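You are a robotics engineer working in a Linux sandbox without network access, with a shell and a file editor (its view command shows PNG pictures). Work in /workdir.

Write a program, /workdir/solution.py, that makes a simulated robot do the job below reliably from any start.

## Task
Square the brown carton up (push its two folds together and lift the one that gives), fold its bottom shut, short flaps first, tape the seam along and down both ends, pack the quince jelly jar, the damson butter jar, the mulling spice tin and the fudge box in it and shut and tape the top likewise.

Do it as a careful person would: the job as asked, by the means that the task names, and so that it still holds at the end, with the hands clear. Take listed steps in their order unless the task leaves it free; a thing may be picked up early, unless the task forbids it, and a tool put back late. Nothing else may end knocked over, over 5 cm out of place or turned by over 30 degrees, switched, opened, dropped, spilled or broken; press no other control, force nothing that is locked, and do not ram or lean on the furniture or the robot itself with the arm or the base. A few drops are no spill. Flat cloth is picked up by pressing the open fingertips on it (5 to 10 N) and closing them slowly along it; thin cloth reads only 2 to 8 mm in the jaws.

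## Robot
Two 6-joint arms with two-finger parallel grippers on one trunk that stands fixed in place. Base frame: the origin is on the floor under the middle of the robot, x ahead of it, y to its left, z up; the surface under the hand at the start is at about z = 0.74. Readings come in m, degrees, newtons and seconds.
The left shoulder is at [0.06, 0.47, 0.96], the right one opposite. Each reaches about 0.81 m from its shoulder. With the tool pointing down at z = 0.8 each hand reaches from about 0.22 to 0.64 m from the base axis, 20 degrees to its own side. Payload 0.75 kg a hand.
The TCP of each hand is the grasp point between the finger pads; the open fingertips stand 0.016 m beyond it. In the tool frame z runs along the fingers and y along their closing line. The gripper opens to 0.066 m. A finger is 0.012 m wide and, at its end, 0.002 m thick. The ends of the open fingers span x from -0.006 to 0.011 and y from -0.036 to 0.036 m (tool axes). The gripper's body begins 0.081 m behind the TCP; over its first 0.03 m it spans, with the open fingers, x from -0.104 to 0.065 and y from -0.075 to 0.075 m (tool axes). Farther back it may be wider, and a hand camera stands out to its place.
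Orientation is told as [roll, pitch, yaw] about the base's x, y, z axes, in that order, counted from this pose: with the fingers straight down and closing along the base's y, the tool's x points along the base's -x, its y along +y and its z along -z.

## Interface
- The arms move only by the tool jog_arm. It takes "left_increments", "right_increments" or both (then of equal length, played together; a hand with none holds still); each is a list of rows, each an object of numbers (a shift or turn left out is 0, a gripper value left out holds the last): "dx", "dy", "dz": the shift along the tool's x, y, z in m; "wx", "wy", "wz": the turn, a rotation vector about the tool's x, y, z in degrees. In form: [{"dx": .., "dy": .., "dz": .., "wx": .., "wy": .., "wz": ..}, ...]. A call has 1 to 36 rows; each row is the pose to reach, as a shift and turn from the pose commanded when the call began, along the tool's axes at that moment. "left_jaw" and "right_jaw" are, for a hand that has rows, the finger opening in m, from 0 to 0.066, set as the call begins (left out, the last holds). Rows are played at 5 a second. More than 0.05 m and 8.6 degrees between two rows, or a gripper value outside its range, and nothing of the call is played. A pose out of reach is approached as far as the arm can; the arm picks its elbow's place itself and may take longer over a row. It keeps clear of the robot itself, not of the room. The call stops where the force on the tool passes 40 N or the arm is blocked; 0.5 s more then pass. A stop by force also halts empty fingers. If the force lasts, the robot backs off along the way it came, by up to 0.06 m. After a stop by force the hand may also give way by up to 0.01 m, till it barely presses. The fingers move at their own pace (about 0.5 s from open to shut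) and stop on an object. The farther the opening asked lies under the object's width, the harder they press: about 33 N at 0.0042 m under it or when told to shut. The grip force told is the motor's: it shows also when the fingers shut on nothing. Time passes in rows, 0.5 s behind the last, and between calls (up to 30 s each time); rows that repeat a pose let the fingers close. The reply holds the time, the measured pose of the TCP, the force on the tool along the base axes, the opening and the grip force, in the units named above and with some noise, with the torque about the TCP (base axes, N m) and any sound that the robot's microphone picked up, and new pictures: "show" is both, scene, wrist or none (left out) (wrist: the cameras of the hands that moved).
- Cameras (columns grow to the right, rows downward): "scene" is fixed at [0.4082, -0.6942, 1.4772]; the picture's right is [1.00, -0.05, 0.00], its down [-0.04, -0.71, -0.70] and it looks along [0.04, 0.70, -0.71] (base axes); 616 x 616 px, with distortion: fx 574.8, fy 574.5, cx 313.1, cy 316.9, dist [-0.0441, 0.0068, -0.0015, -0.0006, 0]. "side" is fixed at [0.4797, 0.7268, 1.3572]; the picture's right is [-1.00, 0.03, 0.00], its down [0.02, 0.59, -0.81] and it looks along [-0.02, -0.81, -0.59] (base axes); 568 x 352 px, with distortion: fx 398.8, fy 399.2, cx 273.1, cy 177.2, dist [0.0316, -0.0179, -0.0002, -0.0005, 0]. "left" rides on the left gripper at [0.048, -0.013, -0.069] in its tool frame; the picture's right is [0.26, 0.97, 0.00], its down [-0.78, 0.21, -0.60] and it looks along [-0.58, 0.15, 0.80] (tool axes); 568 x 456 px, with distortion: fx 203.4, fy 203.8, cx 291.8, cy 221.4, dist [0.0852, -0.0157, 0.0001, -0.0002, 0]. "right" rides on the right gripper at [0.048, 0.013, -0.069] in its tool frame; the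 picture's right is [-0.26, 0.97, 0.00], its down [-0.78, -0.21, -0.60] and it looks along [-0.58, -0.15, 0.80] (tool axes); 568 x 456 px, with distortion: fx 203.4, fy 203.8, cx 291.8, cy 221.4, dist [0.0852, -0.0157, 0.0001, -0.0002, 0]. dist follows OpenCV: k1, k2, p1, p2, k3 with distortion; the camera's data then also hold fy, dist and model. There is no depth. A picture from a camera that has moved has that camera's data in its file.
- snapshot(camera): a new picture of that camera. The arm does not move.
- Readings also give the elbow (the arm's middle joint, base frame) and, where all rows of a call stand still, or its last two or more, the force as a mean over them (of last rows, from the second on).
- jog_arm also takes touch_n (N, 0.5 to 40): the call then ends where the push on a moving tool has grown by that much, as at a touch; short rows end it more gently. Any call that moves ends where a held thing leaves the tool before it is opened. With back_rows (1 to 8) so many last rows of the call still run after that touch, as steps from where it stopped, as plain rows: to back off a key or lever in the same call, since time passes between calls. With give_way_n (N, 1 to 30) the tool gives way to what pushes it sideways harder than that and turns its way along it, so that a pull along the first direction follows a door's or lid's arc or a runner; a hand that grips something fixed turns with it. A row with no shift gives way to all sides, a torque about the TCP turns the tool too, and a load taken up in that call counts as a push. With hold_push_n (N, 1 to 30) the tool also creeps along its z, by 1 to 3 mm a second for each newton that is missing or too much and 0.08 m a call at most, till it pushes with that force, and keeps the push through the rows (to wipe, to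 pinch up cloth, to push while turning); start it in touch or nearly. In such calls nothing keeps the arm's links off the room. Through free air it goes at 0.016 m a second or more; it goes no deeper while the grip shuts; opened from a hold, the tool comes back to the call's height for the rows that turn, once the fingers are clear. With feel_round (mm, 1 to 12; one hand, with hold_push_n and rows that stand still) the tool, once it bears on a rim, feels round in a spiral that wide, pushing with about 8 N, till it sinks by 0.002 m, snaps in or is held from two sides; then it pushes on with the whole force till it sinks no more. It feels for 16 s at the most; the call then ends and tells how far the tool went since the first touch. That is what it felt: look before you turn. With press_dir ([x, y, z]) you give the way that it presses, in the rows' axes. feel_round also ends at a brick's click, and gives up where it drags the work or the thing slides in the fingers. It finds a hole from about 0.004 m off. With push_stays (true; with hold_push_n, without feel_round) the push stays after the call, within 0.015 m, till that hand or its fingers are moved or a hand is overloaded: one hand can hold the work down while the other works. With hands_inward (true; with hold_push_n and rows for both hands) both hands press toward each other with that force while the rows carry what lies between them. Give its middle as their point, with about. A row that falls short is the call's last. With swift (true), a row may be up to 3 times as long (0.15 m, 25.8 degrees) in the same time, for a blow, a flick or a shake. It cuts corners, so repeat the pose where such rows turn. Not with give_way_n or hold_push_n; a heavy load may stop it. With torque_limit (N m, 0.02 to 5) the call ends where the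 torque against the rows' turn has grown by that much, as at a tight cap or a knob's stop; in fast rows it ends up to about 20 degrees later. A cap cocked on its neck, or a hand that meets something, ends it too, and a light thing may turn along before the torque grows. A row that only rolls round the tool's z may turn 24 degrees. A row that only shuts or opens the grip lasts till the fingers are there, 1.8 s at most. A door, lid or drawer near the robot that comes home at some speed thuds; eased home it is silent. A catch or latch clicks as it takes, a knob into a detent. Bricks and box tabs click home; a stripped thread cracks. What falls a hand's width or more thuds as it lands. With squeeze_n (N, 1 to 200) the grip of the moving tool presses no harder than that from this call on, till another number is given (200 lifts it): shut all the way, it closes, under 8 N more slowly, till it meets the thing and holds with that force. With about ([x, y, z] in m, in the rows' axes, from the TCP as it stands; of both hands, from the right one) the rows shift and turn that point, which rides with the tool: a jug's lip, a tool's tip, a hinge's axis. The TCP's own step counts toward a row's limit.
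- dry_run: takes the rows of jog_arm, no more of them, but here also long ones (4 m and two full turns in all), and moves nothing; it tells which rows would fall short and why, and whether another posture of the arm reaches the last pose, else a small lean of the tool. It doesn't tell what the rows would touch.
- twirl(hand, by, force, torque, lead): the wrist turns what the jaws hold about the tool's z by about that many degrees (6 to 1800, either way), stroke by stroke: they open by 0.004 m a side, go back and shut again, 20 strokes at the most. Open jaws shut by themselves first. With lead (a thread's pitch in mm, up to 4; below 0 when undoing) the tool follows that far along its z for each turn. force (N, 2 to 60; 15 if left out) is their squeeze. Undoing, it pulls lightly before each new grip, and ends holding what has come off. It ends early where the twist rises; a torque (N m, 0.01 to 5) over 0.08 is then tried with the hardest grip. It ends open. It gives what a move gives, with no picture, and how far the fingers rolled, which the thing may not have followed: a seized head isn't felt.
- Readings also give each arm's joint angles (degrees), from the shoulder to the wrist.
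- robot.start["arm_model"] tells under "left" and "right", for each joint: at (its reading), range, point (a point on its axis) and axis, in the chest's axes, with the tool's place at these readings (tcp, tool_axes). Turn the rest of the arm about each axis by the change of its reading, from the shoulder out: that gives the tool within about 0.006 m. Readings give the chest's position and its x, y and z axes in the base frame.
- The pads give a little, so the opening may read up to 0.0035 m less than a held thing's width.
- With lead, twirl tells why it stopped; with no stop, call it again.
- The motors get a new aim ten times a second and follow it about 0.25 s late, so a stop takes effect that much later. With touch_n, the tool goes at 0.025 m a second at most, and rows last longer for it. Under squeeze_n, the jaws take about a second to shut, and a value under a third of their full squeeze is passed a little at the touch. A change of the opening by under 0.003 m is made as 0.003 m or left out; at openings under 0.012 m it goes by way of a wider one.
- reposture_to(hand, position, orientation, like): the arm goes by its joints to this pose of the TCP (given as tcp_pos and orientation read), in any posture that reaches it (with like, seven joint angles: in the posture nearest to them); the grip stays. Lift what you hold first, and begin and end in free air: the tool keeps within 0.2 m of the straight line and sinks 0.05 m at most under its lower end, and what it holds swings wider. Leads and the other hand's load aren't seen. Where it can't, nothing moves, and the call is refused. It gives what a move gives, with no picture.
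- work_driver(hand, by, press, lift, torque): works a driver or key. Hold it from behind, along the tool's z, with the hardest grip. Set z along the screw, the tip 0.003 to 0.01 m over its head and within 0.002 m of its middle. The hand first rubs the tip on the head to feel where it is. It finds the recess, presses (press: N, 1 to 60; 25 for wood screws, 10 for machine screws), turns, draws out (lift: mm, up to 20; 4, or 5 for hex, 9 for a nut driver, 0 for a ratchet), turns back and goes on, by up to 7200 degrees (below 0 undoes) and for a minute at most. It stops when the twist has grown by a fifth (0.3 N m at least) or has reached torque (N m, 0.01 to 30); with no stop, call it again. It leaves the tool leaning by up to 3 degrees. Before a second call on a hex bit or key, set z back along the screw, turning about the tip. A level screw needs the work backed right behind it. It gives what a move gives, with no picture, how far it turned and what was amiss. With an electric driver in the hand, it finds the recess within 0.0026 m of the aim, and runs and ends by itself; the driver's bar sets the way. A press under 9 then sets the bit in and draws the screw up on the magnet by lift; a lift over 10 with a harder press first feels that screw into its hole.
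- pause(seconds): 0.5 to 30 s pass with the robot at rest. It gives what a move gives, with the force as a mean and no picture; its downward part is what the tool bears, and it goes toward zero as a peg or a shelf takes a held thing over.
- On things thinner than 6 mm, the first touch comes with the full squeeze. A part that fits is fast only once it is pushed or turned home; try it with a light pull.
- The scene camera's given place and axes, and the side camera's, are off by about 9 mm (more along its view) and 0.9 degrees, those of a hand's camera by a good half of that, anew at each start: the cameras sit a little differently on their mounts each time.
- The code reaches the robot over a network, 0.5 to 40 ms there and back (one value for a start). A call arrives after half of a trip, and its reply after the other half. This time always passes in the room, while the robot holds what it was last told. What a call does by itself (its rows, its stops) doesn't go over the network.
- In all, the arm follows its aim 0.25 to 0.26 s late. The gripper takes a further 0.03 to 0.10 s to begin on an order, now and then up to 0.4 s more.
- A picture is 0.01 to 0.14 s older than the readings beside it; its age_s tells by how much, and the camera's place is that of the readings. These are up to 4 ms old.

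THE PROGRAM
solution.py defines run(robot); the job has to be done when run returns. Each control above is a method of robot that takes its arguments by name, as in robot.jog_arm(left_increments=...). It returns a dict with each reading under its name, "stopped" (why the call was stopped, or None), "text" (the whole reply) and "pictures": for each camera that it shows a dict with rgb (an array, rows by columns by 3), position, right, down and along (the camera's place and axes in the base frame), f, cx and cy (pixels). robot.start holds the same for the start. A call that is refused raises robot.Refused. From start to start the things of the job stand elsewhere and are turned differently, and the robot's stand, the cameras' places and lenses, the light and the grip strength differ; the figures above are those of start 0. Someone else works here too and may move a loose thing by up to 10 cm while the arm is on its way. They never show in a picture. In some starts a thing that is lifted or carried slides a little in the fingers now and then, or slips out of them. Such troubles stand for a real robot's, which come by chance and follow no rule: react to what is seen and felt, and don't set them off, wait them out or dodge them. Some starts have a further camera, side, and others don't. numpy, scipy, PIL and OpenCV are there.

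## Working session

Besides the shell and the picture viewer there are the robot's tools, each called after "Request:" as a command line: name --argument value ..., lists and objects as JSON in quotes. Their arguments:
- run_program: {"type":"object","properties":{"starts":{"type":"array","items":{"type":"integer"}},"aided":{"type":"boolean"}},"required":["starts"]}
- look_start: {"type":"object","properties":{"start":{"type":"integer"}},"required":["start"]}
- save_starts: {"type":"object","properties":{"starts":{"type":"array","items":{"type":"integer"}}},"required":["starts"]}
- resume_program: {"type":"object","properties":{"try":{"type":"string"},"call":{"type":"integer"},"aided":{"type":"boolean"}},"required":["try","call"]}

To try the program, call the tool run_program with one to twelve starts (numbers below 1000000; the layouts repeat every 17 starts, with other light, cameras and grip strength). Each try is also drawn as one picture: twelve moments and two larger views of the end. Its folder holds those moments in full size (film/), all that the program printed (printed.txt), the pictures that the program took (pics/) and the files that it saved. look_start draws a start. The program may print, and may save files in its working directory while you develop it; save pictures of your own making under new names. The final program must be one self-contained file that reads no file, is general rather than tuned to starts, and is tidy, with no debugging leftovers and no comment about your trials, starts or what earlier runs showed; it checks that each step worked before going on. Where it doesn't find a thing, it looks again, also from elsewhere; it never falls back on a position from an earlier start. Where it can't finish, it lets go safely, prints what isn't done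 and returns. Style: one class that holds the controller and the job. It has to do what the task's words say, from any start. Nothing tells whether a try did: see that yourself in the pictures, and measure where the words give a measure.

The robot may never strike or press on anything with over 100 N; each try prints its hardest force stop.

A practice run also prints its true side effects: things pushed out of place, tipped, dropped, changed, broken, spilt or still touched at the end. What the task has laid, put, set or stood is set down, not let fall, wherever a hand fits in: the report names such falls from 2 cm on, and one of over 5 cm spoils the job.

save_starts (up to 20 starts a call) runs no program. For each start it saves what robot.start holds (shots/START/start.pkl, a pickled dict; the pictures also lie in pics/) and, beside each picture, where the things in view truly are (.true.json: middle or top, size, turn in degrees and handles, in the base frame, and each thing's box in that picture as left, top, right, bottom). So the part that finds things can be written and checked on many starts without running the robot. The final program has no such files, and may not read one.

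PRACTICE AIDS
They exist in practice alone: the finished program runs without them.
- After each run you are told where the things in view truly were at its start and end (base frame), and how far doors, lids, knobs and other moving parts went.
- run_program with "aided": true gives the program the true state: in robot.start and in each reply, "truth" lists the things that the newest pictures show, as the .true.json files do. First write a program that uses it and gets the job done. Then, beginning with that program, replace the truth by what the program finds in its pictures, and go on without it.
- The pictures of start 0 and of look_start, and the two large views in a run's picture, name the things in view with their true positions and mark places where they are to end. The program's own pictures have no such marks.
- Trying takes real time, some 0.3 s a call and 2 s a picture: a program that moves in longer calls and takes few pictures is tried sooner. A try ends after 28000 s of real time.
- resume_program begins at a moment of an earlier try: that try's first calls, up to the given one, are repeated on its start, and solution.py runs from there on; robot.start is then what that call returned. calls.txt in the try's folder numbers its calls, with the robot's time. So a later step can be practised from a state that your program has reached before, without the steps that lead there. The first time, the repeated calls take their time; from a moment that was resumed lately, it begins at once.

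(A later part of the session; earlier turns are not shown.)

```bash
cd /workdir; grep -n "    def " src/d_job.py; cat src/z_final.py src/build.sh
```

```text
4:    def flat(self, along, across, height):
9:    def opening(self):
13:    def at(self, a, b, h):
16:    def on_flap(self, side, angle, radius, along=0.0):
22:    def lookout(self, hand):
30:    def attempt(self, action):
39:    def retry(self, action, recover, tries=3):
47:    def back_off(self, hand):
54:    def way_off(self, hand):
60:    def stand_back(self):
66:    def survey(self):
86:    def room_to_goods(self):
89:    def centre_carton(self):
107:    def leave_flat_carton(self):
111:    def square_up(self):
127:    def push_folds(self, left_height, right_height):
132:        def beside(height):
171:    def raise_walls(self):
179:        def shift(angle):
182:        def right_pose(angle):
190:        def left_pose(angle):
196:        def spring_back(angle):
216:    def on_roof(self, along, tilt, height):
221:    def lift_tube(self):
230:    def leave_tube(self):
238:    def stand_up(self):
245:        def hanging(azimuth, height):
265:    def shear_square(self):
281:    def shut_flaps(self):
282:        def fold_all():
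292:    def leave_flaps(self):
303:    def fold_short_flaps(self):
307:        def far(angle):
314:        def near(angle):
337:    def free_right_fingers(self):
341:    def pinch(self, angle, back=0.0, height=0.0):
346:    def push(self, hand, angle):
356:    def on_left_flap(self, angle):
359:    def fold_left_flap(self):
368:    def meet_left_flap(self):
382:    def fold_right_flap(self):
395:    def hold_seam(self):
399:        def push(angle):
420:    def check_shut(self):
431:    def gun_grip(self, droop, height=0.0):
438:    def gun_pose(self, a, h, tilt, b=0.0, yaw=0):
445:    def roller(self):
450:    def find_gun(self):
453:    def over_gun(self):
457:    def suit_gun_to_wrist(self):
466:    def take_gun(self):
480:    def fetch_gun(self):
483:    def drop_gun_grip(self):
490:    def lay_gun_down(self):
498:    def put_gun_back(self):
503:    def lay_tape(self):
510:    def stroke(self):
521:    def lift_gun(self, **other_hand):
528:    def break_off_stroke(self):
535:    def on_far_wall(self, a, h, tilt):
538:    def tape_far_wall(self):
551:    def tape_seam(self):
570:    def hold_beside_seam(self):
580:    def on_near_wall(self, a, h, tilt=64):
584:    def tape_near_wall(self):
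608:    def steer_roller(self, h, shift=0.0):
614:    def cut_tape(self):
621:    def end_view(self, hand):
626:    def strip_is_whole(self, depth):
637:    def check_tape(self):
649:    def clamp(self, hand, gap, h, pitch, spin, roll=0.0):
655:    def both(self, poses_of):
658:    def squeeze(self, lag):
669:    def carry(self, place, turn, poses_of, parts):
678:    def turn_over(self):
686:    def slide_to_lane(self):
701:    def roll_over(self):
703:        def pose(hand, h, pitch, roll=0.0):
721:    def spread_flaps(self):
723:        def inside(hand, angle, height=0.0):
743:    def shift_sideways(self, least, most):
756:    def nearest_goods(self):
759:    def finger_room(self, name, azimuth, offset):
769:    def choose_grasp(self, name):
779:        def worth(option):
786:    def grasp_pose(self, name, tilt, height):
791:    def hover(self, name, tilt):
796:    def pick(self, name, tilt):
810:    def place(self, name, a, b, azimuth, tilt, tip):
811:        def pose(a, b, lift):
835:    def check_held(self, name):
840:    def pack(self, name, a, b, azimuth, tilt, tip=0.0):
842:        def pick_and_place():
850:    def look_over_goods(self):
860:    def after_tow(self, way):
867:    def miss_of_top_place(self, place):
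871:    def slide_to_top_place(self):
873:        def corner(inset, h):
887:    def steps(self):
888:        def patient(step):
900:    def set_down(self, hand):
915:    def let_go(self):

    def work(self):
        steps = self.steps()
        for number, (name, step) in enumerate(steps):
            try:
                step()
            except Exception as trouble:
                print(f'Could not {name}, as {trouble}.')
                print('Not done:', ', '.join(name for name, _ in steps[number:]))
                self.let_go()
                return
        print('The carton is packed, shut and taped.')


def run(robot):
    CartonPacker(robot).work()
#!/bin/bash
cd /workdir/src; cat a_math.py a_eyes.py b_motion.py c_sight.py d_job.py ${W:-w_dev.py} > /workdir/solution.py
[ -n "$LAST" ] && sed -i "s/^LAST = .*/LAST = $LAST/" /workdir/solution.py
python3 -m py_compile /workdir/solution.py
```

```bash
cd /workdir; sed -n 1,88p src/d_job.py; echo ...; sed -n 718,921p src/d_job.py
```

```text
    # ---------------------------------------------------------------- places on the carton

    def flat(self, along, across, height):
        """A point by the lying carton: along its tube and to the left of the panel that lies on the table."""
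        return vec(*self.centre, 0) + rot_z(self.turn) @ vec(along, across, height)

    @property
    def opening(self):
        """The angle by which the lying carton's side walls have risen."""
        return 90 + self.skew if self.skew > -80 else 2

    def at(self, a, b, h):
        return vec(*self.centre, self.rim) + rot_z(self.turn) @ vec(a, b, h)

    def on_flap(self, side, angle, radius, along=0.0):
        """A point on the outside of a flap that is folded in by the angle."""
        hinge, drop = (0.108, 0.004) if side in (FAR, NEAR) else (0.0735, 0.0)
        return self.at(*rot_z(90 * side) @ vec(hinge - radius * sin(angle) + 0.002 * cos(angle), along,
                                               radius * cos(angle) + 0.002 * sin(angle) - drop))

    def lookout(self, hand):
        """A pose clear of the work from which the hand's camera sees the standing carton."""
        side = 1 if hand == 'left' else -1
        axes = aim(-55 * side, 42)
        return vec(*self.centre, self.rim) - 0.27 * axes[:, 2], axes

    # ---------------------------------------------------------------- the job

    def attempt(self, action):
        """Runs an action and tells whether it went through."""
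        try:
            action()
        except RuntimeError as trouble:
            print('Trying again, as', trouble)
            return False
        return True

    def retry(self, action, recover, tries=3):
        """Runs an action; after trouble it recovers and begins again."""
        for _ in range(tries - 1):
            if self.attempt(action):
                return
            recover()
        action()

    def back_off(self, hand):
        """Takes a hand straight up from the work; it opens first unless it holds something."""
        if not self.held[hand]:
            self.grip(hand, OPEN, squeeze_n=200)
        pose = self.pose(hand)
        self.move(**{hand: raised(pose, np.clip(0.96 - pose[0][2], 0.02, 0.14))})

    def way_off(self, hand):
        """A hand's way off the standing carton: back along its fingers and up over the flaps."""
        point, axes = self.pose(hand)
        point = point - 0.02 * axes[:, 2]
        return [(point, axes), (vec(*point[:2], max(point[2], self.rim + 0.11)), axes)]

    def stand_back(self):
        """Takes both hands off the standing carton and finds it afresh."""
        self.move(**self.both(self.way_off))
        self.move(**self.both(self.lookout), swing=True)
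        self.find_carton(shift=0.02, turn=8, shear=2)

    def survey(self):
        first = [self.view_of(name, self.robot.start['pictures'][name]) for name in self.cameras]
        self.move(left=(vec(0.34, 0.14, 1.04), aim(0, 14)), right=(vec(0.34, -0.4, 1.04), aim(0, 14)), swing=True)
        for hand in HANDS:
            self.repose(hand, self.goal[hand])
        second = self.shoot(*CAMERAS)
        for hand in HANDS:
            self.calibrate_mount([view for view in first + second if view['name'] == hand])
        self.centre = vec(0.42, -0.14)
        if not (self.see_carton(0.015, 4, 0.5, first, search=True)
                and self.see_carton(0.004, 1, 0.5, second, still=True)):
            self.find_carton(shift=0.02, shear=0.5)
        self.move(left=(self.flat(-0.06, 0.32, 1.02), aim(0, 18)), right=(self.flat(-0.02, -0.38, 1.02), aim(0, 20)))
        self.look_twice(lambda: self.see_goods([view for view in first + second if view['name'] != 'right']), 'goods')
        self.look_twice(lambda: self.see_gun(self.flat(0.05, -0.39, 0)[:2], 0.2), 'tape gun')
        ahead = self.centre[0]
        self.bottom_place = vec(max(0.36, ahead - 0.085), -0.108), -22
        self.turning_x = max(0.335, ahead - 0.1)
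        self.top_place = vec(max(0.385, ahead - 0.08), -0.13), -31

    def room_to_goods(self):
        return min((place - self.centre) @ rot_z(self.turn)[:2, 1] for place, _ in self.goods.values()) - 0.113

...
                  left_jaw=OPEN, right_jaw=OPEN)
        self.find_carton()

    def spread_flaps(self):
        """Bends both long flaps outward at once, to make room for the hand."""
        def inside(hand, angle, height=0.0):
            side = 1 if hand == 'left' else -1
            axes = lean(self.turn - 90 * side, np.interp(angle, (0, 60), (24, 4)), aim(self.turn, 0))
            finger = self.on_flap(LEFT if side > 0 else RIGHT, -angle, 0.052) + vec(0, 0, height)
            return finger + 0.033 * side * axes[:, 1], axes

        self.shift_sideways(-0.142, 1)
        self.move(**self.both(lambda hand: inside(hand, -15, 0.06)), left_jaw=OPEN, right_jaw=OPEN, swing=True)
        self.find_carton(shift=0.004, turn=2, shear=1)
        for side in (LEFT, RIGHT):
            self.expect(side, -30, 25)
        self.move(**self.both(lambda hand: [inside(hand, -15, 0.06), inside(hand, -15)]
                              + [inside(hand, angle) for angle in sweep(0, 112, 8)]))
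        self.move(**self.both(lambda hand: [inside(hand, 80), inside(hand, 50, 0.02), inside(hand, 40, 0.09)]))
        self.move(left=(self.at(0, 0.22, 0.2), aim(-90, 25)), right=self.clamp('right', 0.1, 0.12, 45, 0), swing=True)
        for side in (LEFT, RIGHT):
            self.expect(side, -55, 12)
        self.find_carton(shear=1)
        self.flap_doubt[:] = 2

    def shift_sideways(self, least, most):
        """Pushes the upright carton left, or hooks it right, with the right hand's open fingers at its right wall."""
        if least <= self.centre[1] <= most:
            return
        pushing = self.centre[1] < least
        way_in = (((0.1, 0.02, 35), (0.075, -0.02, 30), (0.012, -0.045, 27)) if pushing
                  else ((-0.03, 0.06, 70), (-0.03, -0.022, 75)))
        self.move(right=[self.clamp('right', *pose, 0) for pose in way_in], right_jaw=OPEN)
        self.turn, self.centre = 0, vec(self.centre[0], least + 0.008 if pushing else most - 0.008)
        self.move(right=self.clamp('right', 0 if pushing else -0.004, *way_in[-1][1:], 0), step=0.014)
        self.move(right=[self.clamp('right', *pose, 0) for pose in way_in[::-1] + ((0.1, 0.12, 45),)])
        self.find_carton(shear=1)

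    def nearest_goods(self):
        return min(place[1] for place, _ in self.goods.values())

    def finger_room(self, name, azimuth, offset):
        """The least gap between the other goods and the open fingers, which widen toward the hand."""
        gaps = [0.02]
        for other in self.goods.keys() - {name}:
            rise = GOODS[other] - GOODS[name] + GRIP_DEPTH[name]
            along, across = (self.goods[other][0] - self.goods[name][0]) @ rot_z(azimuth)[:2, :2]
            beyond = np.abs((along - offset + 0.2 * rise, across)) - vec(0.007, 0.036) - rise * vec(0.34, 0.466)
            gaps.append(np.linalg.norm(np.maximum(beyond, 0)) - 0.0255)
        return min(gaps)

    def choose_grasp(self, name):
        """The fingers' azimuth, and their offset along it: a box that stands close to others is taken off centre."""
        place, yaw = self.goods[name]
        toward = np.degrees(np.arctan2(*(place - SHOULDER['left'][:2])[::-1]))
        if name == 'fudge box':
            turns = [turn for turn in (yaw - toward + vec(90, 270)) % 360 - 180 if abs(turn) < 150]
            options = product(turns, (-0.022, -0.012, 0.0, 0.01, 0.02, 0.028))
        else:
            options = product(range(-60, 61, 15), (0.0,))

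        def worth(option):
            room = self.finger_room(name, toward + option[0], option[1])
            return room + 3 * min(room - 0.006, 0) - 0.00015 * abs(option[0]) - 0.7 * abs(option[1])

        turn, offset = max(options, key=worth)
        return toward + turn, offset

    def grasp_pose(self, name, tilt, height):
        azimuth, offset = self.grasp
        middle = vec(*self.goods[name][0], BOARD + GOODS[name] - GRIP_DEPTH[name] + height)
        return middle + offset * rot_z(azimuth)[:, 0], aim(azimuth, tilt)

    def hover(self, name, tilt):
        self.shift_sideways(-1, self.goods[name][0][1] - 0.21)
        self.grasp = self.choose_grasp(name)
        self.move(left=self.grasp_pose(name, tilt, 0.13), left_jaw=OPEN, swing=True)

    def pick(self, name, tilt):
        """Comes down over the thing with a look at each height, and feels its way for the last of it."""
        self.hover(name, tilt)
        self.look_twice(lambda: self.see_good(name), name)
        self.hover(name, tilt)
        for height in (0.06, 0.034):
            self.move(left=self.grasp_pose(name, tilt, height))
            self.keep_in_sight(name)
        self.move(left=self.grasp_pose(name, tilt, 0.018), step=0.008)
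        if self.feel({'left': vec(0, 0, -0.003)}, 6):
            raise RuntimeError(f'the fingers do not get round the {name}')
        self.take('left', name, 0.036, 0.06, hold=4, squeeze_n=12 if name == 'fudge box' else 200)
        self.move(left=self.grasp_pose(name, tilt, 0.2 - GOODS[name]))

    def place(self, name, a, b, azimuth, tilt, tip):
        def pose(a, b, lift):
            axes = lean(self.turn, tip * np.clip((0.14 - lift) / 0.05, 0, 1), aim(self.turn + azimuth, tilt))
            height = FLOOR - self.rim + GOODS[name] - GRIP_DEPTH[name] + 0.026 * sin(tip) + lift
            return self.at(a, b, height), lean(self.turn - 90, np.interp(lift, (0.02, 0.1), (0, 10)), axes)

        b += max(0, -0.012 - self.grasp[1])  # keeps a box that is held off centre clear of the right wall
        lane = SHOULDER['left'][1] - np.sqrt(0.595 ** 2 - (self.centre[0] - 0.06) ** 2)
        self.shift_sideways(lane - 0.008, lane + 0.012)
        self.check_held(name)
        self.move(left=[pose(0, 0.2, 0.185), pose(0, 0.14, 0.185)], swing=True)
        self.find_carton(shift=0.005, turn=2, shear=1)
        way = [pose(a * 0.3, 0.055, 0.165), pose(a * 0.6, b * 0.4 + 0.01, 0.105), pose(a, b, 0.05)]
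        self.move(left=way, step=0.02)
        self.move(left=pose(a, b, 0.004), step=0.012)
        self.check_held(name)
        if self.lag('left')[2] > 0.017:
            raise RuntimeError(f'the {name} does not go down to the floor of the carton')
        self.release('left', 0.063)
        self.move(left=way[::-1])
        self.look_twice(lambda: self.see_packed(name, a, b + self.grasp[1]), name)
        del self.goods[name]
        self.move(left=pose(0, 0.14, 0.185))
        self.find_carton(shift=0.005, turn=2, shear=1)

    def check_held(self, name):
        if self.held['left'] != name or self.width('left') < 0.036:
            self.held['left'] = None
            raise RuntimeError(f'the {name} slipped out of the fingers')

    def pack(self, name, a, b, azimuth, tilt, tip=0.0):
        """Sets a thing down at a, b, the fingers tilted toward an azimuth and tipped toward the far wall."""
        def pick_and_place():
            if name in self.goods:
                if not self.held['left']:
                    self.pick(name, tilt)
                self.place(name, a, b, azimuth, tilt, tip)

        self.retry(pick_and_place, self.look_over_goods, 5)

    def look_over_goods(self):
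        """Takes the left hand off; if it is empty, it finds the goods afresh from further back and from two sides."""
        self.back_off('left')
        if self.goods and not self.held['left']:
            views = []
            for shift in ((-0.13, -0.04), (-0.08, 0.04)):
                self.move(left=(vec(*self.middle_of_goods() + shift, 1.02), aim(0, 18)), swing=True)
                views += self.shoot('left')
            self.update_goods(views + self.shoot('scene', 'side'), 0.5)

    def after_tow(self, way):
        """The carton's centre and turn after its far right corner has been pulled along a straight way."""
        corner, turn = vec(0.106, -0.071, 0), self.turn
        for _ in range(10):
            turn += np.degrees(np.cross(rot_z(turn) @ corner, way / 10)[2] / 0.023)
        return (self.at(*corner) + way - rot_z(turn) @ corner)[:2], turn

    def miss_of_top_place(self, place):
        (centre, turn), (best_centre, best_turn) = place, self.top_place
        return np.linalg.norm(np.r_[(centre - best_centre) / vec(0.01, 0.02), (turn - best_turn) / 3])

    def slide_to_top_place(self):
        """Tows the carton by its far right corner to where its top can be taped; it turns as it trails."""
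        def corner(inset, h):
            return self.at(0.102 - inset, inset - 0.068, h), aim(self.turn + 20, 18, -20)

        if self.miss_of_top_place((self.centre, self.turn)) < 3:
            return
        self.move(right=corner(0.025, 0.09), right_jaw=0.0, left=(self.at(-0.03, 0.22, 0.18), aim(-70, 35)), swing=True)
        self.find_carton(shift=0.005, turn=2, shear=1)
        self.move(right=[corner(0.02, 0.04), corner(0.015, -0.025), corner(0, -0.025)])
        self.centre, self.turn = min((self.after_tow(vec(x, y, 0)) for x in np.arange(-0.04, 0.08, 0.005)
                                      for y in np.arange(-0.2, -0.015, 0.005)), key=self.miss_of_top_place)
        self.move(right=corner(-0.004, -0.025), step=0.012)
        self.move(right=[corner(0.015, -0.025), corner(0.025, 0.1)])
        self.find_carton(shift=0.015, turn=8, shear=1)

    def steps(self):
        def patient(step):
            return partial(self.retry, step, self.stand_back)

        taping = [('fetch the tape gun', self.fetch_gun), ('tape the seam', self.lay_tape),
                  ('put the gun back', self.put_gun_back), ('check the tape', self.check_tape)]
        packing = [(f'pack the {name}', partial(self.pack, name, *place)) for name, place in PACKING.items()]
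        return [('find the things', self.survey), ('square the carton up', self.square_up),
                ('stand it bottom up', self.stand_up), ('fold the bottom shut', self.shut_flaps), *taping,
                ('turn it over', patient(self.turn_over)), ('spread the top flaps', patient(self.spread_flaps)),
                *packing, ('slide the carton', patient(self.slide_to_top_place)),
                ('fold the top shut', self.shut_flaps), *taping]

    def set_down(self, hand):
        """Puts down what a hand holds: the gun and the goods where they came from, the carton where it is."""
        name = self.held[hand]
        if name == 'tape gun':
            if self.gun_lifted and abs(self.roller()[1]) < 0.1:
                self.lift_gun()
            self.lay_gun_down()
        elif name in GOODS:
            self.back_off(hand)
            self.move(**{hand: raised(self.taken_at[hand], 0.16)}, swing=True)
            self.move(**{hand: raised(self.taken_at[hand], 0.002)}, step=0.015)
        elif name == 'carton':
            self.feel({hand: vec(0, 0, -0.008)}, 20)
        self.held[hand] = None

    def let_go(self):
        for hand in HANDS[::-1]:
            try:
                self.set_down(hand)
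                self.back_off(hand)
            except RuntimeError as trouble:
                print(f'The {hand} hand is not clear, as {trouble}.')
```

```bash
cd /workdir; cat src/w_dev.py; cat src/fake2.py | head -60
```

```text
# ======================================================================== development wrapper
import glob, os, pickle, time, traceback


def rpy_of(axes):
    return Rotation.from_matrix(axes @ TOOL_DOWN).as_euler('xyz', degrees=True)


def true_standing(T):
    c = T['brown carton']; A = (c['yaw'] + 90) % 180 - 90; P = {'front': np.array(c['centre'][:2])}
    for k in ('left', 'right', 'back'):
        for n, f in ((k + ' wall', 'centre'), (k + ' bottom flap', 'pivot'), (k + ' top flap', 'pivot')):
            if n in T: P[k] = np.array(T[n][f][:2]); break
    if 'back' in P: m = (P['front'] + P['back']) / 2
    elif 'left' in P and 'right' in P: m = (P['left'] + P['right']) / 2
    else: m = np.array(T['inside']['top'][:2])
    d = rot_z(-A)[:2, :2] @ (P['front'] - m); skew = np.degrees(np.arctan(d[0] / d[1]))
    flaps = {}
    for n, t in T.items():
        if 'flap' in n and t['pivot'][2] > c['centre'][2]:
            d = rot_z(-A)[:2, :2] @ (np.array(t['pivot'][:2]) - m)
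            flaps[(FAR if d[0] > 0 else NEAR) if n.split()[0] in ('left', 'right') else (LEFT if d[1] > 0 else RIGHT)] = t['now']
    return m, A, skew, flaps


def true_opening(T):
    return T['left wall']['now'] if 'left wall' in T else T['right wall']['now'] if 'right wall' in T else 180 - T['back wall']['now'] if 'back wall' in T else np.nan


def true_roller(T, centre, turn, rim, guess):
    from scipy.optimize import least_squares
    t = T.get('red tape gun')
    if not t or 'handles' not in t: return None
    d = np.subtract(t['handles'][0], t['centre'])
    def res(r):
        G = guess @ from_rotvec(r)
        return np.r_[(G @ [-.093, -.0165, 0] - d) * 2000, (np.degrees(np.arccos(G[2, 2])) - t['tilt']) / .3, ((np.degrees(np.arctan2(G[1, 0], G[0, 0])) - t['yaw'] + 180) % 360 - 180) * np.hypot(G[0, 0], G[1, 0]) / .4, r / 15]
    G = guess @ from_rotvec(least_squares(res, np.zeros(3)).x); M = rot_z(turn); g = M.T @ G
    return (t['centre'] + G @ GUN_ROLLER - vec(*centre, rim)) @ M, np.degrees(np.arctan2(g[0, 0], -g[2, 0])), round(np.degrees(np.arcsin(g[0, 2])))


TRUE_NAME = {'fudge box': 'fudge box', 'spice tin': 'mulling spice tin', 'quince jar': 'quince jelly jar', 'damson jar': 'damson butter jar'}


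class Logged(CartonPacker):
    KEEP = ('robot', 'out', 'log', 'reading', 'began', 'looks', 'T')

    def __init__(self, robot):
        self.n = 0; self.out = open('out.txt', 'w'); self.log = []; self.looks = []; self.began = time.time(); self.T = {}; self.first = 0; self.sounds = []
        self.note_truth(robot.start)
        super().__init__(robot)
        if robot.start['time'] > 0:
            key = self.key(robot.start)
            best = (1e9,)
            for f in sorted(glob.glob('/workdir/runs/*/states.pkl'))[::-1]:
                for k, v in pickle.load(open(f, 'rb')).items():
                    d = np.abs(np.subtract(k, key)); d = max(d[0] * 0.002, d[1:].max())
                    if d < best[0]: best = (d, f, v)
            if best[0] > 0.006: raise SystemExit('no state for ' + str(key))
            self.__dict__.update(best[2]); self.say('resumed', best[:2], self.first)

    @staticmethod
    def key(r): return (round(r['time'], 1), *r['left_tcp_pos'], *r['right_tcp_pos'])

    def say(self, *a): print(*a, file=self.out, flush=True)

    def note_truth(self, reply):
        if 'truth' in reply: self.T = {t['name'].replace('brown carton ', ''): t for t in reply['truth']}

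    def truth_text(self):
        T, o = self.T, ''
        if 'brown carton' in T:
            c = T['brown carton']
            if 60 < c['tilt'] < 120:
                try:
                    m, A, sk, fl = true_standing(T)
                    o += f"S({m[0]*1000:.0f},{m[1]*1000:.0f},{c['centre'][2]*1000:.0f}) A{A:.0f} t{c['tilt']} sk{sk:.0f} " + ' '.join('FLNR'[k] + f'{v:.0f}' for k, v in sorted(fl.items()))
                except Exception: o += 'S?'
            else: o += f"C({c['centre'][0]*1000:.0f},{c['centre'][1]*1000:.0f},{c['centre'][2]*1000:.0f}) y{c['yaw']:.0f} t{c['tilt']} th{true_opening(T):.0f}"
        return o

    def call(self, control, **arguments):
        reply = super().call(control, **arguments); self.n += 1; self.note_truth(reply)
        self.sounds += [x.strip() for line in reply.get('text', '').splitlines() if line.startswith('heard:') for x in line[6:].split(',')]
        self.log.append(dict(n=self.n, control=control, L={k: v for k, v in reply.items() if k != 'pictures'}))
        if control == 'jog_arm': self.pending = [h for h in HANDS if h + '_increments' in arguments]
        return reply

    def move(self, *a, **k):
        import sys
        f = sys._getframe(1)
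        while f.f_code.co_name in ('move', 'grip', 'feel', 'take', 'release', 'after_stop', 'carry', 'drag'): f = f.f_back
        n = len(self.sounds)
        try: super().move(*a, **k)
        finally:
            L = self.reading; s = f"[{self.n}] {f.f_code.co_name}:{f.f_lineno} t={L['time']} {self.truth_text()}"
            for h in HANDS:
                if k.get(h) is not None: s += f" |{h[0]} e={np.round(self.lag(h)*1000).astype(int)} F={np.round(L[h+'_wrist_force']).astype(int)} w={L[h+'_grip_width']*1000:.0f}"
            if self.sounds[n:]: s += ' HEARD ' + ','.join(self.sounds[n:])
            if L.get('stopped'): s += ' STOP ' + L['stopped'][:90]
            self.say(s + self.extra())
            self.log[-1]['goal'] = dict(self.goal); self.log[-1]['at'] = (f.f_code.co_name, f.f_lineno)
        key = self.first, f.f_code.co_name
        if key in FAULTS:
            FAULTS[key] -= 1
            if FAULTS[key] == 0: raise RuntimeError('injected')

    def steps(self):
        s = super().steps(); a, b = s[6][1], s[7][1]
        return s[:6] + [('put back and check', lambda: (a(), b()))] + s[8:]

    def tape_tint(self, view, places):
        r = super().tape_tint(view, places)
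        more = super().tape_tint(view, [(places[0][0], -h) for h in np.arange(0.005, 0.105, 0.005)]) if len(places) == 3 else r
        self.say('   tint', view['name'], np.round(100 * r.min()), np.round(100 * more).astype(int).tolist()); return r

    def inspect(self):
        self.move(right=[(self.at(0.1, -0.2, 0.15), aim(self.turn + 90, 20)), (self.at(0.17, -0.1, 0.05), aim(self.turn + 100, 25))], swing=True)
        self.shoot('right', 'scene')

    def extra(self):
        s = ''
        if self.gun_lifted and self.T.get('red tape gun', {}).get('tilt', 0) > 65:
            r = true_roller(self.T, self.centre, self.turn, self.rim, self.pose('right')[1] @ gun_in_hand(self.gun_seat)[1])
            if r: s += f" roller{np.round(r[0]*1000).astype(int)}/{np.round((self.roller()-r[0])*1000).astype(int)} l{r[1]:.0f} k{r[2]}"
        elif self.T.get('red tape gun', {}).get('tilt', 0) > 1: t = self.T['red tape gun']; s += f" G{t['centre']} y{t['yaw']} t{t['tilt']}"
        for k, n in TRUE_NAME.items():
            t = self.T.get(n)
            if t and (t['foot_top_z'][0] > .7495 or t['tilt'] > 1): s += f" {k[:3]}{np.round(np.array(t['centre'])*1000).astype(int)}t{t['tilt']}"
        return s

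    def work(self):
        S = {}; steps = self.steps()
        try:
            for i in range(self.first, min(len(steps), LAST + 1)):
                self.first = i
                if self.n:
                    S[self.key(self.reading)] = pickle.loads(pickle.dumps({k: v for k, v in self.__dict__.items() if k not in self.KEEP}))
                    pickle.dump(S, open('states.pkl', 'wb'))
                self.say(f'=== {i} {steps[i][0]} call={self.n} t={self.reading["time"]} W={time.time()-self.began:.0f}')
                steps[i][1]()
            self.say('=== END', self.reading['time'])
            if INSPECT and i == 18 and 'Fake' not in str(self.robot): self.inspect()
        except Exception:
            self.say('=== FAILED', traceback.format_exc()[-900:])
            if 'Fake' in str(self.robot): raise
            for c in self.robot.start['pictures']: self.call('snapshot', camera=c)
            self.let_go()
        finally:
            pickle.dump(self.log, open('log.pkl', 'wb')); pickle.dump(self.looks, open('looks.pkl', 'wb'))


class Watched(Logged):
    """Logs what the eyes find beside the truth, and keeps the looks."""

    def note_truth(self, reply):
        super().note_truth(reply)

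    def shoot(self, *names):
        import sys
        f = sys._getframe(1)
        while f.f_code.co_name.split('_')[0] in ('see', 'find', 'look', '<lambda>'): f = f.f_back
        T, pics, views = {}, {}, []
        for c in names:
            if c not in self.cameras: continue
            p = self.call('snapshot', camera=c)['pictures'][c]; T.update(self.T); views.append(self.view_of(c, p))
            pics[c] = {k: v for k, v in p.items() if k != 'rgb'}; pics[c]['sum'] = int(p['rgb'].sum())
        self.T = T
        self.looks.append(dict(tag=sys._getframe(1).f_code.co_name, at=(f.f_code.co_name, f.f_lineno), step=self.first, n=self.n, T=T, pics=pics, L={k: v for k, v in self.reading.items() if k not in ('pictures', 'truth')},
                               me=pickle.dumps({k: v for k, v in self.__dict__.items() if k not in self.KEEP})))
        return views

    def see_carton(self, *a, **k):
        t = time.process_time(); self.agreement = np.zeros(4); ok = super().see_carton(*a, **k); FITS.clear(); i = lambda v: np.round(v).astype(int)
        self.looks[-1].setdefault('calls', []).append((a[:3], {x: y for x, y in k.items() if x != 'views'})); self.looks[-1]['after'] = self.state.copy()
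        s = f"   see#{len(self.looks)-1} {'' if ok else 'LOST '}ag{i(self.agreement)} {time.process_time()-t:.1f}s {i(self.centre*1000)} A{self.turn:.0f} sk{self.skew:.0f}" + (f" fl{i(self.flaps)}" if self.rim else '')
        try:
            c = self.T['brown carton']
            if self.rim is None: e = np.r_[(self.centre - c['centre'][:2]) * 1000, self.turn - c['yaw'] - 90, self.skew + 90 - true_opening(self.T)]; fe = ''
            else:
                m, A, sk, fl = true_standing(self.T); e = np.r_[(self.centre - m) * 1000, self.turn - A, self.skew - sk]; fe = i([self.flaps[k] - fl.get(k, self.flaps[k]) for k in range(4)])
            s += f" ERR{i(e)}{fe}" + (' BAD' if np.abs(e[:2]).max() > 9 or abs(e[2]) > 3 else '') + self.inside_text()
        except Exception: pass
        self.say(s); return ok

    def fit_carton(self, *a):
        FITS.append(super().fit_carton(*a)); return FITS[-1]

    def fit_one_by_one(self, *a):
        FITS.append(super().fit_one_by_one(*a)); return FITS[-1]

    def believe(self, state, doubt):
        self.agreement = next((r[2] for r in FITS[::-1] if r[0] is state), np.zeros(4)); super().believe(state, doubt)

    def inside_text(self):
        s = ''
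        for k, n in TRUE_NAME.items():
            t = self.T.get(n)
            if t and self.first > 8:
                d = rot_z(-self.turn) @ (vec(*t['centre']) - vec(*self.centre, FLOOR))
                if abs(d[0]) < .12 and abs(d[1]) < .08 and (k == list(GOODS)[min(self.first - 9, 3)] or t['tilt'] or self.first == 13): s += f" {k[:3]}{np.round(d*1000).astype(int)}t{t['tilt']}"
        return s

    def thing_text(self, name, place, yaw):
        t = self.T.get(TRUE_NAME.get(name, 'red tape gun'))
        return f" {name[:3]}{np.round(place[:2]*1000).astype(int)}" + (f"ERR{np.round((place[:2]-t['centre'][:2])*1000).astype(int)}" + (f"{(yaw-t['yaw']+90)%180-90:.0f}" if name in YAWS else '') if t else '')

    def match_goods(self, *a):
        r = super().match_goods(*a)
        if self.first == 0 or len(a[0]) > 3 or 'side' not in self.cameras and len(a[0]) > 2: self.say(f'   goods#{len(self.looks)-1}', *[self.thing_text(n, p, y) + f' {s:.2f}' for n, (s, p, y) in r.items()])
        return r

    def refine(self, views, name, *a):
        r = super().refine(views, name, *a); self.say(f'   refine#{len(self.looks)-1}', self.thing_text(name, *r[1:]), f'{r[0]:.2f}'); return r

    def see_gun_in_hand(self):
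        try: super().see_gun_in_hand()
        finally: self.say(f'   seat#{len(self.looks)-1}', np.round((self.gun_seat - GUN_SEAT) * vec(1e3, 1e3, 1e3, 1, 1, 1)), self.extra())

    def choose_grasp(self, name):
        g = super().choose_grasp(name)
        if name == 'fudge box' and OFFSET is not None: g = g[0], OFFSET
        self.say('   grasp', name, round(g[0]), g[1], 'room', round(1000 * self.finger_room(name, *g))); return g

    def see_packed(self, name, a, b):
        r = super().see_packed(name, a, b); self.say(f'   packed#{len(self.looks)-1}', name, r); return r

    def attempt(self, action):
        def noted():
            try: action()
            except RuntimeError as e: self.say('   RETRY', e); raise
        return super().attempt(noted)


FITS = []
FAULTS = {}
LAST = 99
INSPECT = False
OFFSET = None


def run(robot):
    Watched(robot).work()
"offline reach and clearance check of solution.py with an ideal robot"
import sys,os,json,pickle,importlib.util,numpy as np
sys.path.insert(0,'/workdir/dev'); import geo
from scipy.spatial import cKDTree
sp=importlib.util.spec_from_file_location('sol','/workdir/solution.py'); S=importlib.util.module_from_spec(sp); sp.loader.exec_module(S)
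from scipy.spatial.transform import Rotation as Rot
np.set_printoptions(precision=3,suppress=True,linewidth=200)
GUN={0:(.543,-.572,-13),1:(.472,-.578,21),4:(.427,-.459,17)}
try: GUN.update({int(k):v for k,v in json.load(open('/workdir/src/guns.json')).items()})
except FileNotFoundError: pass
class Fake:
    def __init__(s,k):
        s.start=pickle.load(open(f'/workdir/shots/{k}/start.pkl','rb'))
    def snapshot(s,camera): return {'pictures':{camera:{}}}
class Job(getattr(S,"Exp",S.Watched)):
    def setup(s,k):
        s.k=k; s.warn={}; T={}
        for c in ('scene','side','left','right'):
            try:
                for t in json.load(open(f'/workdir/shots/{k}/pics/000_{c}.true.json'))['things']: T[t['name']]=t
            except FileNotFoundError: pass
        s.T0=T; s.w={h:.066 for h in S.HANDS}; s.t=0; s.cx=T['brown carton']['centre'][0]; s.opened=False
    def flag(s,what,v):
        f=sys._getframe(1)
        while f.f_code.co_name in ('move','carry','drag','grip','feel','commands','flag','plan','<dictcomp>'): f=f.f_back
        key=(s.first,f.f_code.co_name,f.f_lineno,what); s.warn[key]=min(s.warn.get(key,1e9),round(v))
    def pose(s,h):
        if not hasattr(s,'goal'): return s.read_pose(h)
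        return (s.goal[h][0]+[0,.012,0],s.goal[h][1]) if h=='right' and s.first==1 and s.goal[h][0][2]>.8 else s.goal[h]
    def lag(s,h): return np.array([0,0,-.01*(s.first in (5,16) and (S.rot_z(-s.turn)@(s.goal[h][0]-s.at(0,0,0)))[0]<-.16)])
    def read_joints(s,h): return s.joints[h] if hasattr(s,'joints') else super().read_joints(h)
    def width(s,h): return {2:.003,3:.003,8:.003,14:.003,4:.022,15:.022}.get(s.first,.052)
    def feel(s,steps,tries):
        n=1
        s.move(**{h:(s.goal[h][0]+(2 if s.first==1 else 4)*d,s.goal[h][1]) for h,d in steps.items()}); s.t+=2.5; return s.first<9
    def squeeze(s,lag): s.t+=3; return -.01
    def call(s,control,**a):
        s.n+=1; s.log.append({})
        if control=='jog_arm':
            for h in S.HANDS:
                if h+'_jaw' in a: s.w[h]=a[h+'_jaw']
                if h+'_increments' in a:
                    r=np.array([[0]*6]+[list(x.values()) for x in a[h+'_increments']]); n=len(r)-1
                    assert np.linalg.norm(np.diff(r[:,:3],axis=0),axis=1).max()<.05,'row too long '+str(np.linalg.norm(np.diff(r[:,:3],axis=0),axis=1))+str(s.joints[h])
                    R=Rot.from_rotvec(r[:,3:],degrees=True); assert np.degrees((R[:-1].inv()*R[1:]).magnitude()).max()<8.6,'row turns too far'
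            s.t+=n*.2+.55
            if s.first in (5,16) and 'right_increments' in a:
                r=s.roller(); f=sys._getframe(1)
                while f.f_code.co_name=='move': f=f.f_back
                s.rips=0 if f.f_code.co_name=='lift_gun' else s.rips+(abs(r[0])<.107 and r[2]<.02 and (r[0]>0 or r[2]<-.04 or f.f_code.co_name=='steer_roller' or -.025<r[2]<-.019))+3*(f.f_code.co_name=='tape_seam'); s.most_rips=max(s.most_rips,s.rips)
        if control=='reposture_to': s.t+=2.5
        s.reading['time']=round(s.t,1); return {}
    def reach(s,h,pose,near):
        q=S.inverse(h,pose,near)
        if q is None:
            import lib0
            raise RuntimeError(f'{h} {pose[0]} z{pose[1][:,2]} q={lib0.ik(h,pose[0]-.016*pose[1][:,2],pose[1],near)}')
        return q
    def commands(s,h,path):
        r=super().commands(h,path); Q=np.array([s.joints[h]]+[c[1] for c in r]); s.cur=getattr(s,'cur',{}); s.cur[h]=path
```

```bash
cd /workdir/runs; grep -l "slipped out" */printed.txt | wc -l; ls -d 0[5-8]*_start* | wc -l; for f in $(grep -l "slipped out" 0[5-8]*/printed.txt); do echo "$f: $(grep -h 'slipped\|Could not' $f | sed 's/Trying again, as the //; s/slipped out of the fingers/S/' | tr '\n' ';' | cut -c1-150)"; done; cat 084_start522/printed.txt; ls 084_start522
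```

```text
15
192
060_start111/printed.txt: fudge box S;
062_start120/printed.txt: tape gun S;
062_start130/printed.txt: tape gun S;
074_start404/printed.txt: tape gun S;
074_start405/printed.txt: quince jar S;
076_start401/printed.txt: quince jar S;
077_start401/printed.txt: fudge box S;spice tin S;
077_start420/printed.txt: fudge box S;
077_start422/printed.txt: damson jar S;
079_start434/printed.txt: spice tin S;damson jar S;
079_start438/printed.txt: fudge box S;
084_start516/printed.txt: quince jar S;
084_start517/printed.txt: fudge box S;
084_start522/printed.txt: spice tin S;damson jar S;Could not pack the damson jar, as the damson jar is not to be seen.;
084_start523/printed.txt: spice tin S;damson jar S;
Trying again, as the spice tin slipped out of the fingers
Trying again, as the damson jar slipped out of the fingers
Trying again, as the damson jar is no longer under the hand
Trying again, as the damson jar is no longer under the hand
Trying again, as the damson jar is not to be seen
Could not pack the damson jar, as the damson jar is not to be seen.
Not done: pack the damson jar, slide the carton, fold the top shut, fetch the tape gun, tape the seam, put the gun back, check the tape
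calls.txt
film
film.png
pics
printed.txt
solution.py
```

```bash
cd /workdir; sed -n 60,131p src/fake2.py; cat dev/geo.py | head -80
```

```text
        r=super().commands(h,path); Q=np.array([s.joints[h]]+[c[1] for c in r]); s.cur=getattr(s,'cur',{}); s.cur[h]=path
        if s.first:
            m=np.abs(np.diff(Q,axis=0)).max()
            if m>19: s.flag(h+' fast joint',-m)
        m=np.minimum(Q-S.JOINT_RANGE[:,0],S.JOINT_RANGE[:,1]-Q)
        if m.min()<0: s.flag(h+f' limit q{m.min(0).argmin()+1}',m.min())
        if Q[:,2].min()<24: s.flag(h+' stretched',Q[:,2].min())
        if np.abs(Q[:,4]).min()<12: s.flag(h+' wrist straight',np.abs(Q[:,4]).min())
        G=geo.hand(s.w[h])-[0,0,.016]; body=G[G[:,2]<-.05]
        for p,R in path:
            P=p+body@R.T
            d=P[:,2].min()-.74
            if d<.015: s.flag(h+' table',d*1000)
            d=np.hypot(np.maximum(P[:,0]-.18,0),np.maximum(P[:,2]-.833,0)).min()
            if d<.02: s.flag(h+' platform',d*1000)
            m=(np.abs(P[:,1]-s.T0['brown carton']['centre'][1]-.05)<.28)&(P[:,2]<1.05)
            d=((s.cx+.17-P[m,0])*.906+(P[m,2]-.74)*.42).min() if m.any() else 1
            if d<.02: s.flag(h+' leaflet',d*1000)
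            P=p+G@R.T
            if s.gun is not None and s.first not in (4,5,6,15,16,17):
                U=(P-s.gun[0])@S.rot_z(s.gun[1])
                d=min(np.linalg.norm(np.maximum(np.abs(U-c)-e,0),axis=1).min() for c,e in (([-.085,-.0165,-.004],[.07,.012,.018]),([.11,-.03,0],[.043,.032,.027])));d=min(d,np.hypot(np.maximum(np.linalg.norm(U[:,:2]-[.0345,.009],axis=1)-.053,0),np.maximum(U[:,2]-.029,0)).min())
                if d<.015: s.flag(h+' gun',d*1000)
            for n,(c,y) in s.goods.items():
                if s.first>=9 and n==list(S.GOODS)[s.first-9 if s.first<13 else 0]: continue
                d=np.hypot(np.maximum(np.linalg.norm(P[:,:2]-c,axis=1)-(.036 if n[0]=='f' else .027),0),np.maximum(P[:,2]-.748-S.GOODS[n],0)).min()
                if d<.012: s.flag(h+' '+n,d*1000)
        return r
    def move(s,*a,**k):
        s.cur={}; old=dict(s.goal); S.CartonPacker.move(s,*a,**k)
        n=max(len(v) for v in s.cur.values()); P={h:s.cur.get(h,[old[h]]*n) for h in S.HANDS}
        for i in range(n):
            C=[P[h][i][0]+(geo.hand(s.w[h])-[0,0,.016])@P[h][i][1].T for h in S.HANDS]
            d=cKDTree(C[0]).query(C[1])[0].min()
            if d<.03: s.flag('hands',d*1000)
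    def view_of(s,name,p): return {'name':name}
    def calibrate_mount(s,v): pass
    def see_carton(s,*a,**k):
        if s.first==0: s.centre,s.turn=np.array(s.T0['brown carton']['centre'][:2]),0
        if s.first==1 and 'square_up' in [sys._getframe(i).f_code.co_name for i in (4,)]: s.skew=-25
        if s.first==13 and s.turn<-20 and 'A' in os.environ: s.centre,s.turn=s.top_place[0]+[.02,-.01],float(os.environ['A'])
        if s.first==2 and s.skew==5: s.skew=2
        return True
    def see_goods(s,v): s.goods={k:(np.array(s.T0[n]['centre'][:2]),s.T0[n]['yaw']) for k,n in S.TRUE_NAME.items()}; return True
    def see_good(s,n):
        if 'CROWD' in os.environ and s.first==9:
            p,y=s.goods[n]; m=s.middle_of_goods(); d=S.rot_z(float(os.environ['CROWD']))[:2,:2]@(m-p); s.goods[n]=(p+.034*d/np.linalg.norm(d),y)
            g=s.choose_grasp(n); t=np.degrees(np.arctan2(*(p-S.SHOULDER['left'][:2])[::-1])); print(f'[{g[0]-t:.0f} {g[1]} room {1000*s.finger_room(n,*g):.0f}]',end='')
        return True
    def keep_in_sight(s,n): pass
    def tape_tint(s,v,p): return np.ones(3)
    def see_packed(s,*a): return True
    def see_gun(s,*a):
        c=s.T0['brown carton']['centre']; g=GUN.get(s.k,(c[0]+.06,max(c[1]-.43,-.62),5)); s.gun=(np.array([g[0],g[1],.769]),g[2]); return True
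    def see_gun_in_hand(s): s.gun_seat=S.GUN_SEAT+np.r_[0,0,0,eval(os.environ.get('SEAT','0,0,0'))]*(s.first in (5,16) and s.roller()[0]<-.12)
    def retry(s,a,r,tries=3): return a()
    def check_shut(s):
        super().check_shut()
        if s.first==5: s.centre=s.at(float(os.environ.get('DA',.035)),0,0)[:2]
    def shoot(s,*a): return [{}]*2 if a==S.HANDS else []
os.makedirs('/tmp/fk',exist_ok=True); os.chdir('/tmp/fk'); W={}
for k in map(int,sys.argv[1:] or range(17)):
    j=Job(Fake(k)); j.setup(k)
    try: j.work(); print(k,'ok',round(j.t),end='; ')
    except Exception as e:
        import traceback; tb=[f for f in traceback.extract_tb(e.__traceback__) if f.name not in ('move','commands','reach','work','swinging_path','<module>','call')]
        print(k,'FAIL step',j.first,str(e)[:120],[(f.name,f.lineno) for f in tb][-3:]); break
    for key,v in j.warn.items(): W.setdefault(key,[]).append((k,v))
print()
for key in sorted(W):
    if key[0]<int(os.environ.get('FROM',0)): continue
    v=W[key]; print(*key,':',' '.join(f'{a}:{b}' for a,b in v) if len(v)<6 else f'{len(v)} layouts, worst {min(v,key=lambda x:x[1])}')
from lib0 import *
def boxpts(x,y,d,n=(4,5,3)):
    P=np.array(np.meshgrid(np.linspace(*x,n[0]),np.linspace(*y,n[1]),np.linspace(*d,n[2]))).reshape(3,-1).T
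    return np.c_[P[:,:2],.016-P[:,2]]
def hand(w):
    P=[]
    for d in np.linspace(0,.092,16):
        for x in (max(-.03,-.006-d*.3),min(.04,.008+d*.38)):
            for y in (w/2,min(w/2+.003+d*.466,w/2+.042)): P+=[(x,y,.016-d),(x,-y,.016-d)]
    return np.r_[P,boxpts((-.03,.04),(-.075,.075),(.094,.12),(6,9,3)),boxpts((.04,.065),(-.025,.025),(.095,.115),(3,3,2)),boxpts((-.115,-.07),(-.03,.03),(.112,.155),(4,4,4)),boxpts((-.07,.035),(-.03,.03),(.13,.2),(5,3,4))]
def clear(P,long=(0,0),short=(0,0)):
    "P in carton frame (a,b,height over inside floor): signed distance to the solid round the funnel"
    out=np.full(P.shape[:-1],1.)
    for k,half,top,angs in ((0,.1045,.093,short),(1,.070,.097,long)):
        for s,ang in zip((1,-1),angs):
            u=s*P[...,k]-half; h=P[...,2]-top; o=np.abs(P[...,1-k])-(.072,.107)[k]
            t=np.array([sn(ang),cs(ang)]); e=.075*t
            dw=np.hypot(u,np.maximum(h,0)); c=np.clip(u*t[0]+h*t[1],0,.075); df=np.hypot(u-c*t[0],h-c*t[1])
            under=(u>0)&(u*t[1]-h*t[0]>0)&(h<e[1])
            d=np.minimum(dw,df); d=np.where(o>0,np.hypot(d,o),np.where(under,-np.minimum(d,e[1]-h),d))
            out=np.minimum(out,d)
    return out.min(-1)
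def best(c,A,a,b,zt,long,short,azs=range(0,360,15),off=(0,),w=.06,hnd='left'):
    G=hand(w); res=[]
    for az in azs:
        for t in range(0,55,5):
            for sp in (0,180):
                for o in off:
                    R=aim(az,t,sp); p=V(a-o*cs(az),b-o*sn(az),zt)-.016*R[:,2]
                    pw=V(*c,.748)+Rz(A)@p; Rw=Rz(A)@R
                    q=max((ik(hnd,pw,Rw,flip=f) for f in (0,1)),key=margin)
                    if margin(q)<5 or q[2]<24: continue
                    res.append((round(1000*clear(p+G@R.T,long,short)),az,t,sp,o))
    return max(res) if res else None
if __name__=='__main__':
  for c in ((.33,-.02),(.33,-.06),(.35,-.10),(.35,-.14)):
    for A in (0,-30,-60):
      for long,short in (((55,55),(0,0)),((55,55),(55,55))):
        print(c,f'd={np.hypot(c[0]-.06,c[1]-.47):.2f}',A,short[0],end=' ')
        for n,a,b,zt in (('jarR',0,-.04,.06),('jarL',0,.04,.06),('tinN',-.075,0,.04),('tinF',.075,0,.04)): print(n,best(c,A,a,b,zt,long,short),end=' ')
        for n,a in (('fN',-.062),('fF',.062)): print(n,best(c,A,a,0,.026,long,short,(0,180),(-.02,0,.02)),end=' ')
        print()
```

```bash
cd /workdir/runs; sed -n 420,445p 084_start522/calls.txt | cut -c1-220; ls 085_start522 085_start522/pics | head -40; cat 085_start522/printed.txt | head -20; head -c 1500 085_start522/solution.py | tail -c 1200; ls ../shots | tr '\n' ' '
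```

```text
420 469.1 s jog_arm
421 469.8 s jog_arm
422 470.6 s jog_arm
423 471.3 s jog_arm
424 472.0 s jog_arm
425 472.8 s jog_arm
426 474.5 s jog_arm
427 476.8 s jog_arm
428 477.6 s jog_arm
429 478.8 s jog_arm
430 479.7 s jog_arm
431 481.6 s jog_arm
432 482.4 s reposture_to
433 482.4 s snapshot
434 483.8 s jog_arm
435 483.8 s snapshot
436 483.9 s snapshot
437 483.9 s snapshot
438 485.7 s jog_arm
439 485.8 s snapshot
440 485.8 s snapshot
441 485.9 s snapshot
442 486.9 s jog_arm
443 486.9 s snapshot
444 486.9 s snapshot
445 487.0 s snapshot
085_start522:
calls.txt
film
film.png
pics
printed.txt
solution.py

085_start522/pics:
468_left.json
468_left.png
469_left.json
469_left.png
470_left.json
470_left.png
471_left.json
471_left.png
472_left.json
472_left.png
473_left.json
473_left.png
474_left.json
474_left.png
475_left.json
475_left.png
476_left.json
476_left.png
474.5 [0.3359, 0.2372, 0.8176] [-2.3, -9.2, -35.7] 0.0445 32.6 None ([0.337, 0.231, 0.784], 1, [0.054, 0.054, 0.072])
474.5 [0.3359, 0.2372, 0.8176] [-2.3, -9.2, -35.7] 0.0445 32.6 None ([0.337, 0.231, 0.784], 1, [0.054, 0.054, 0.072])
475.3 [0.3287, 0.242, 0.8273] [-2.4, -7.0, -35.6] 0.0445 33.2 None ([0.33, 0.237, 0.794], 1, [0.054, 0.054, 0.072])
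476.1 [0.3296, 0.2414, 0.8533] [-2.4, -7.0, -35.5] 0.0445 33.4 None ([0.332, 0.237, 0.82], 1, [0.054, 0.054, 0.072])
476.8 [0.3305, 0.2405, 0.8782] [-2.4, -6.9, -35.6] 0.0445 32.7 None ([0.333, 0.237, 0.844], 1, [0.054, 0.054, 0.072])
477.5 [0.3301, 0.241, 0.9041] [-2.4, -7.0, -35.7] 0.0445 33.1 None ([0.333, 0.238, 0.871], 1, [0.054, 0.054, 0.072])
479.1 [0.3322, 0.2409, 0.933] [-2.1, -7.3, -35.6] 0.0 26.2 stopped in row 1 (left hand): the held thing left the tool; the commanded pose is now the measured one ([0.308, 0.181, 0.775], 90, [0.054, 0.054, 0.072])
479.9 [0.3322, 0.2409, 0.933] [-2.1, -7.3, -35.7] 0.0 25.5 None ([0.308, 0.181, 0.775], 90, [0.054, 0.054, 0.072])
480.6 [0.3322, 0.2408, 0.9331] [-2.1, -7.3, -35.7] 0.0 25.4 None ([0.308, 0.181, 0.775], 90, [0.054, 0.054, 0.072])
481.4 [0.3322, 0.2408, 0.9331] [-2.1, -7.3, -35.7] 0.0 25.8 None ([0.308, 0.181, 0.775], 90, [0.054, 0.054, 0.072])
import numpy as np
from scipy.spatial.transform import Rotation as R
def show(r):
    T={t['name']:t for t in r.get('truth',[])}
    t=T.get('damson butter jar')
    print(r['time'],r['left_tcp_pos'],r['left_orientation'],r['left_grip_width'],r['left_grasp_force'],r.get('stopped'),t and (t['centre'],t['tilt'],t.get('size')))
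def run(robot):
    r=robot.start; show(r)
    A=R.from_euler('xyz',r['left_orientation'],degrees=True).as_matrix()@np.diag([-1,1,-1.])
    show({**r,**robot.snapshot(camera='left')})
    for k in range(5):
        s=A.T@[0,0,0.0256]
        r=robot.jog_arm(left_increments=[dict(dx=s[0],dy=s[1],dz=s[2])],show='wrist'); show(r)
    for k in range(3):
        r=robot.jog_arm(left_increments=[dict(dx=0)],show='wrist'); show(r)
0 1 10 11 12 13 14 15 16 2 207 210 211 3 300 301 302 303 304 305 306 307 308 309 310 311 312 313 314 315 316 317 318 319 320 321 322 323 324 325 326 327 328 329 330 331 332 333 334 335 336 337 338 339 340 341 342 343 344 345 346 347 348 349 350 351 352 353 354 355 356 4 5 6 7 8 9 
```

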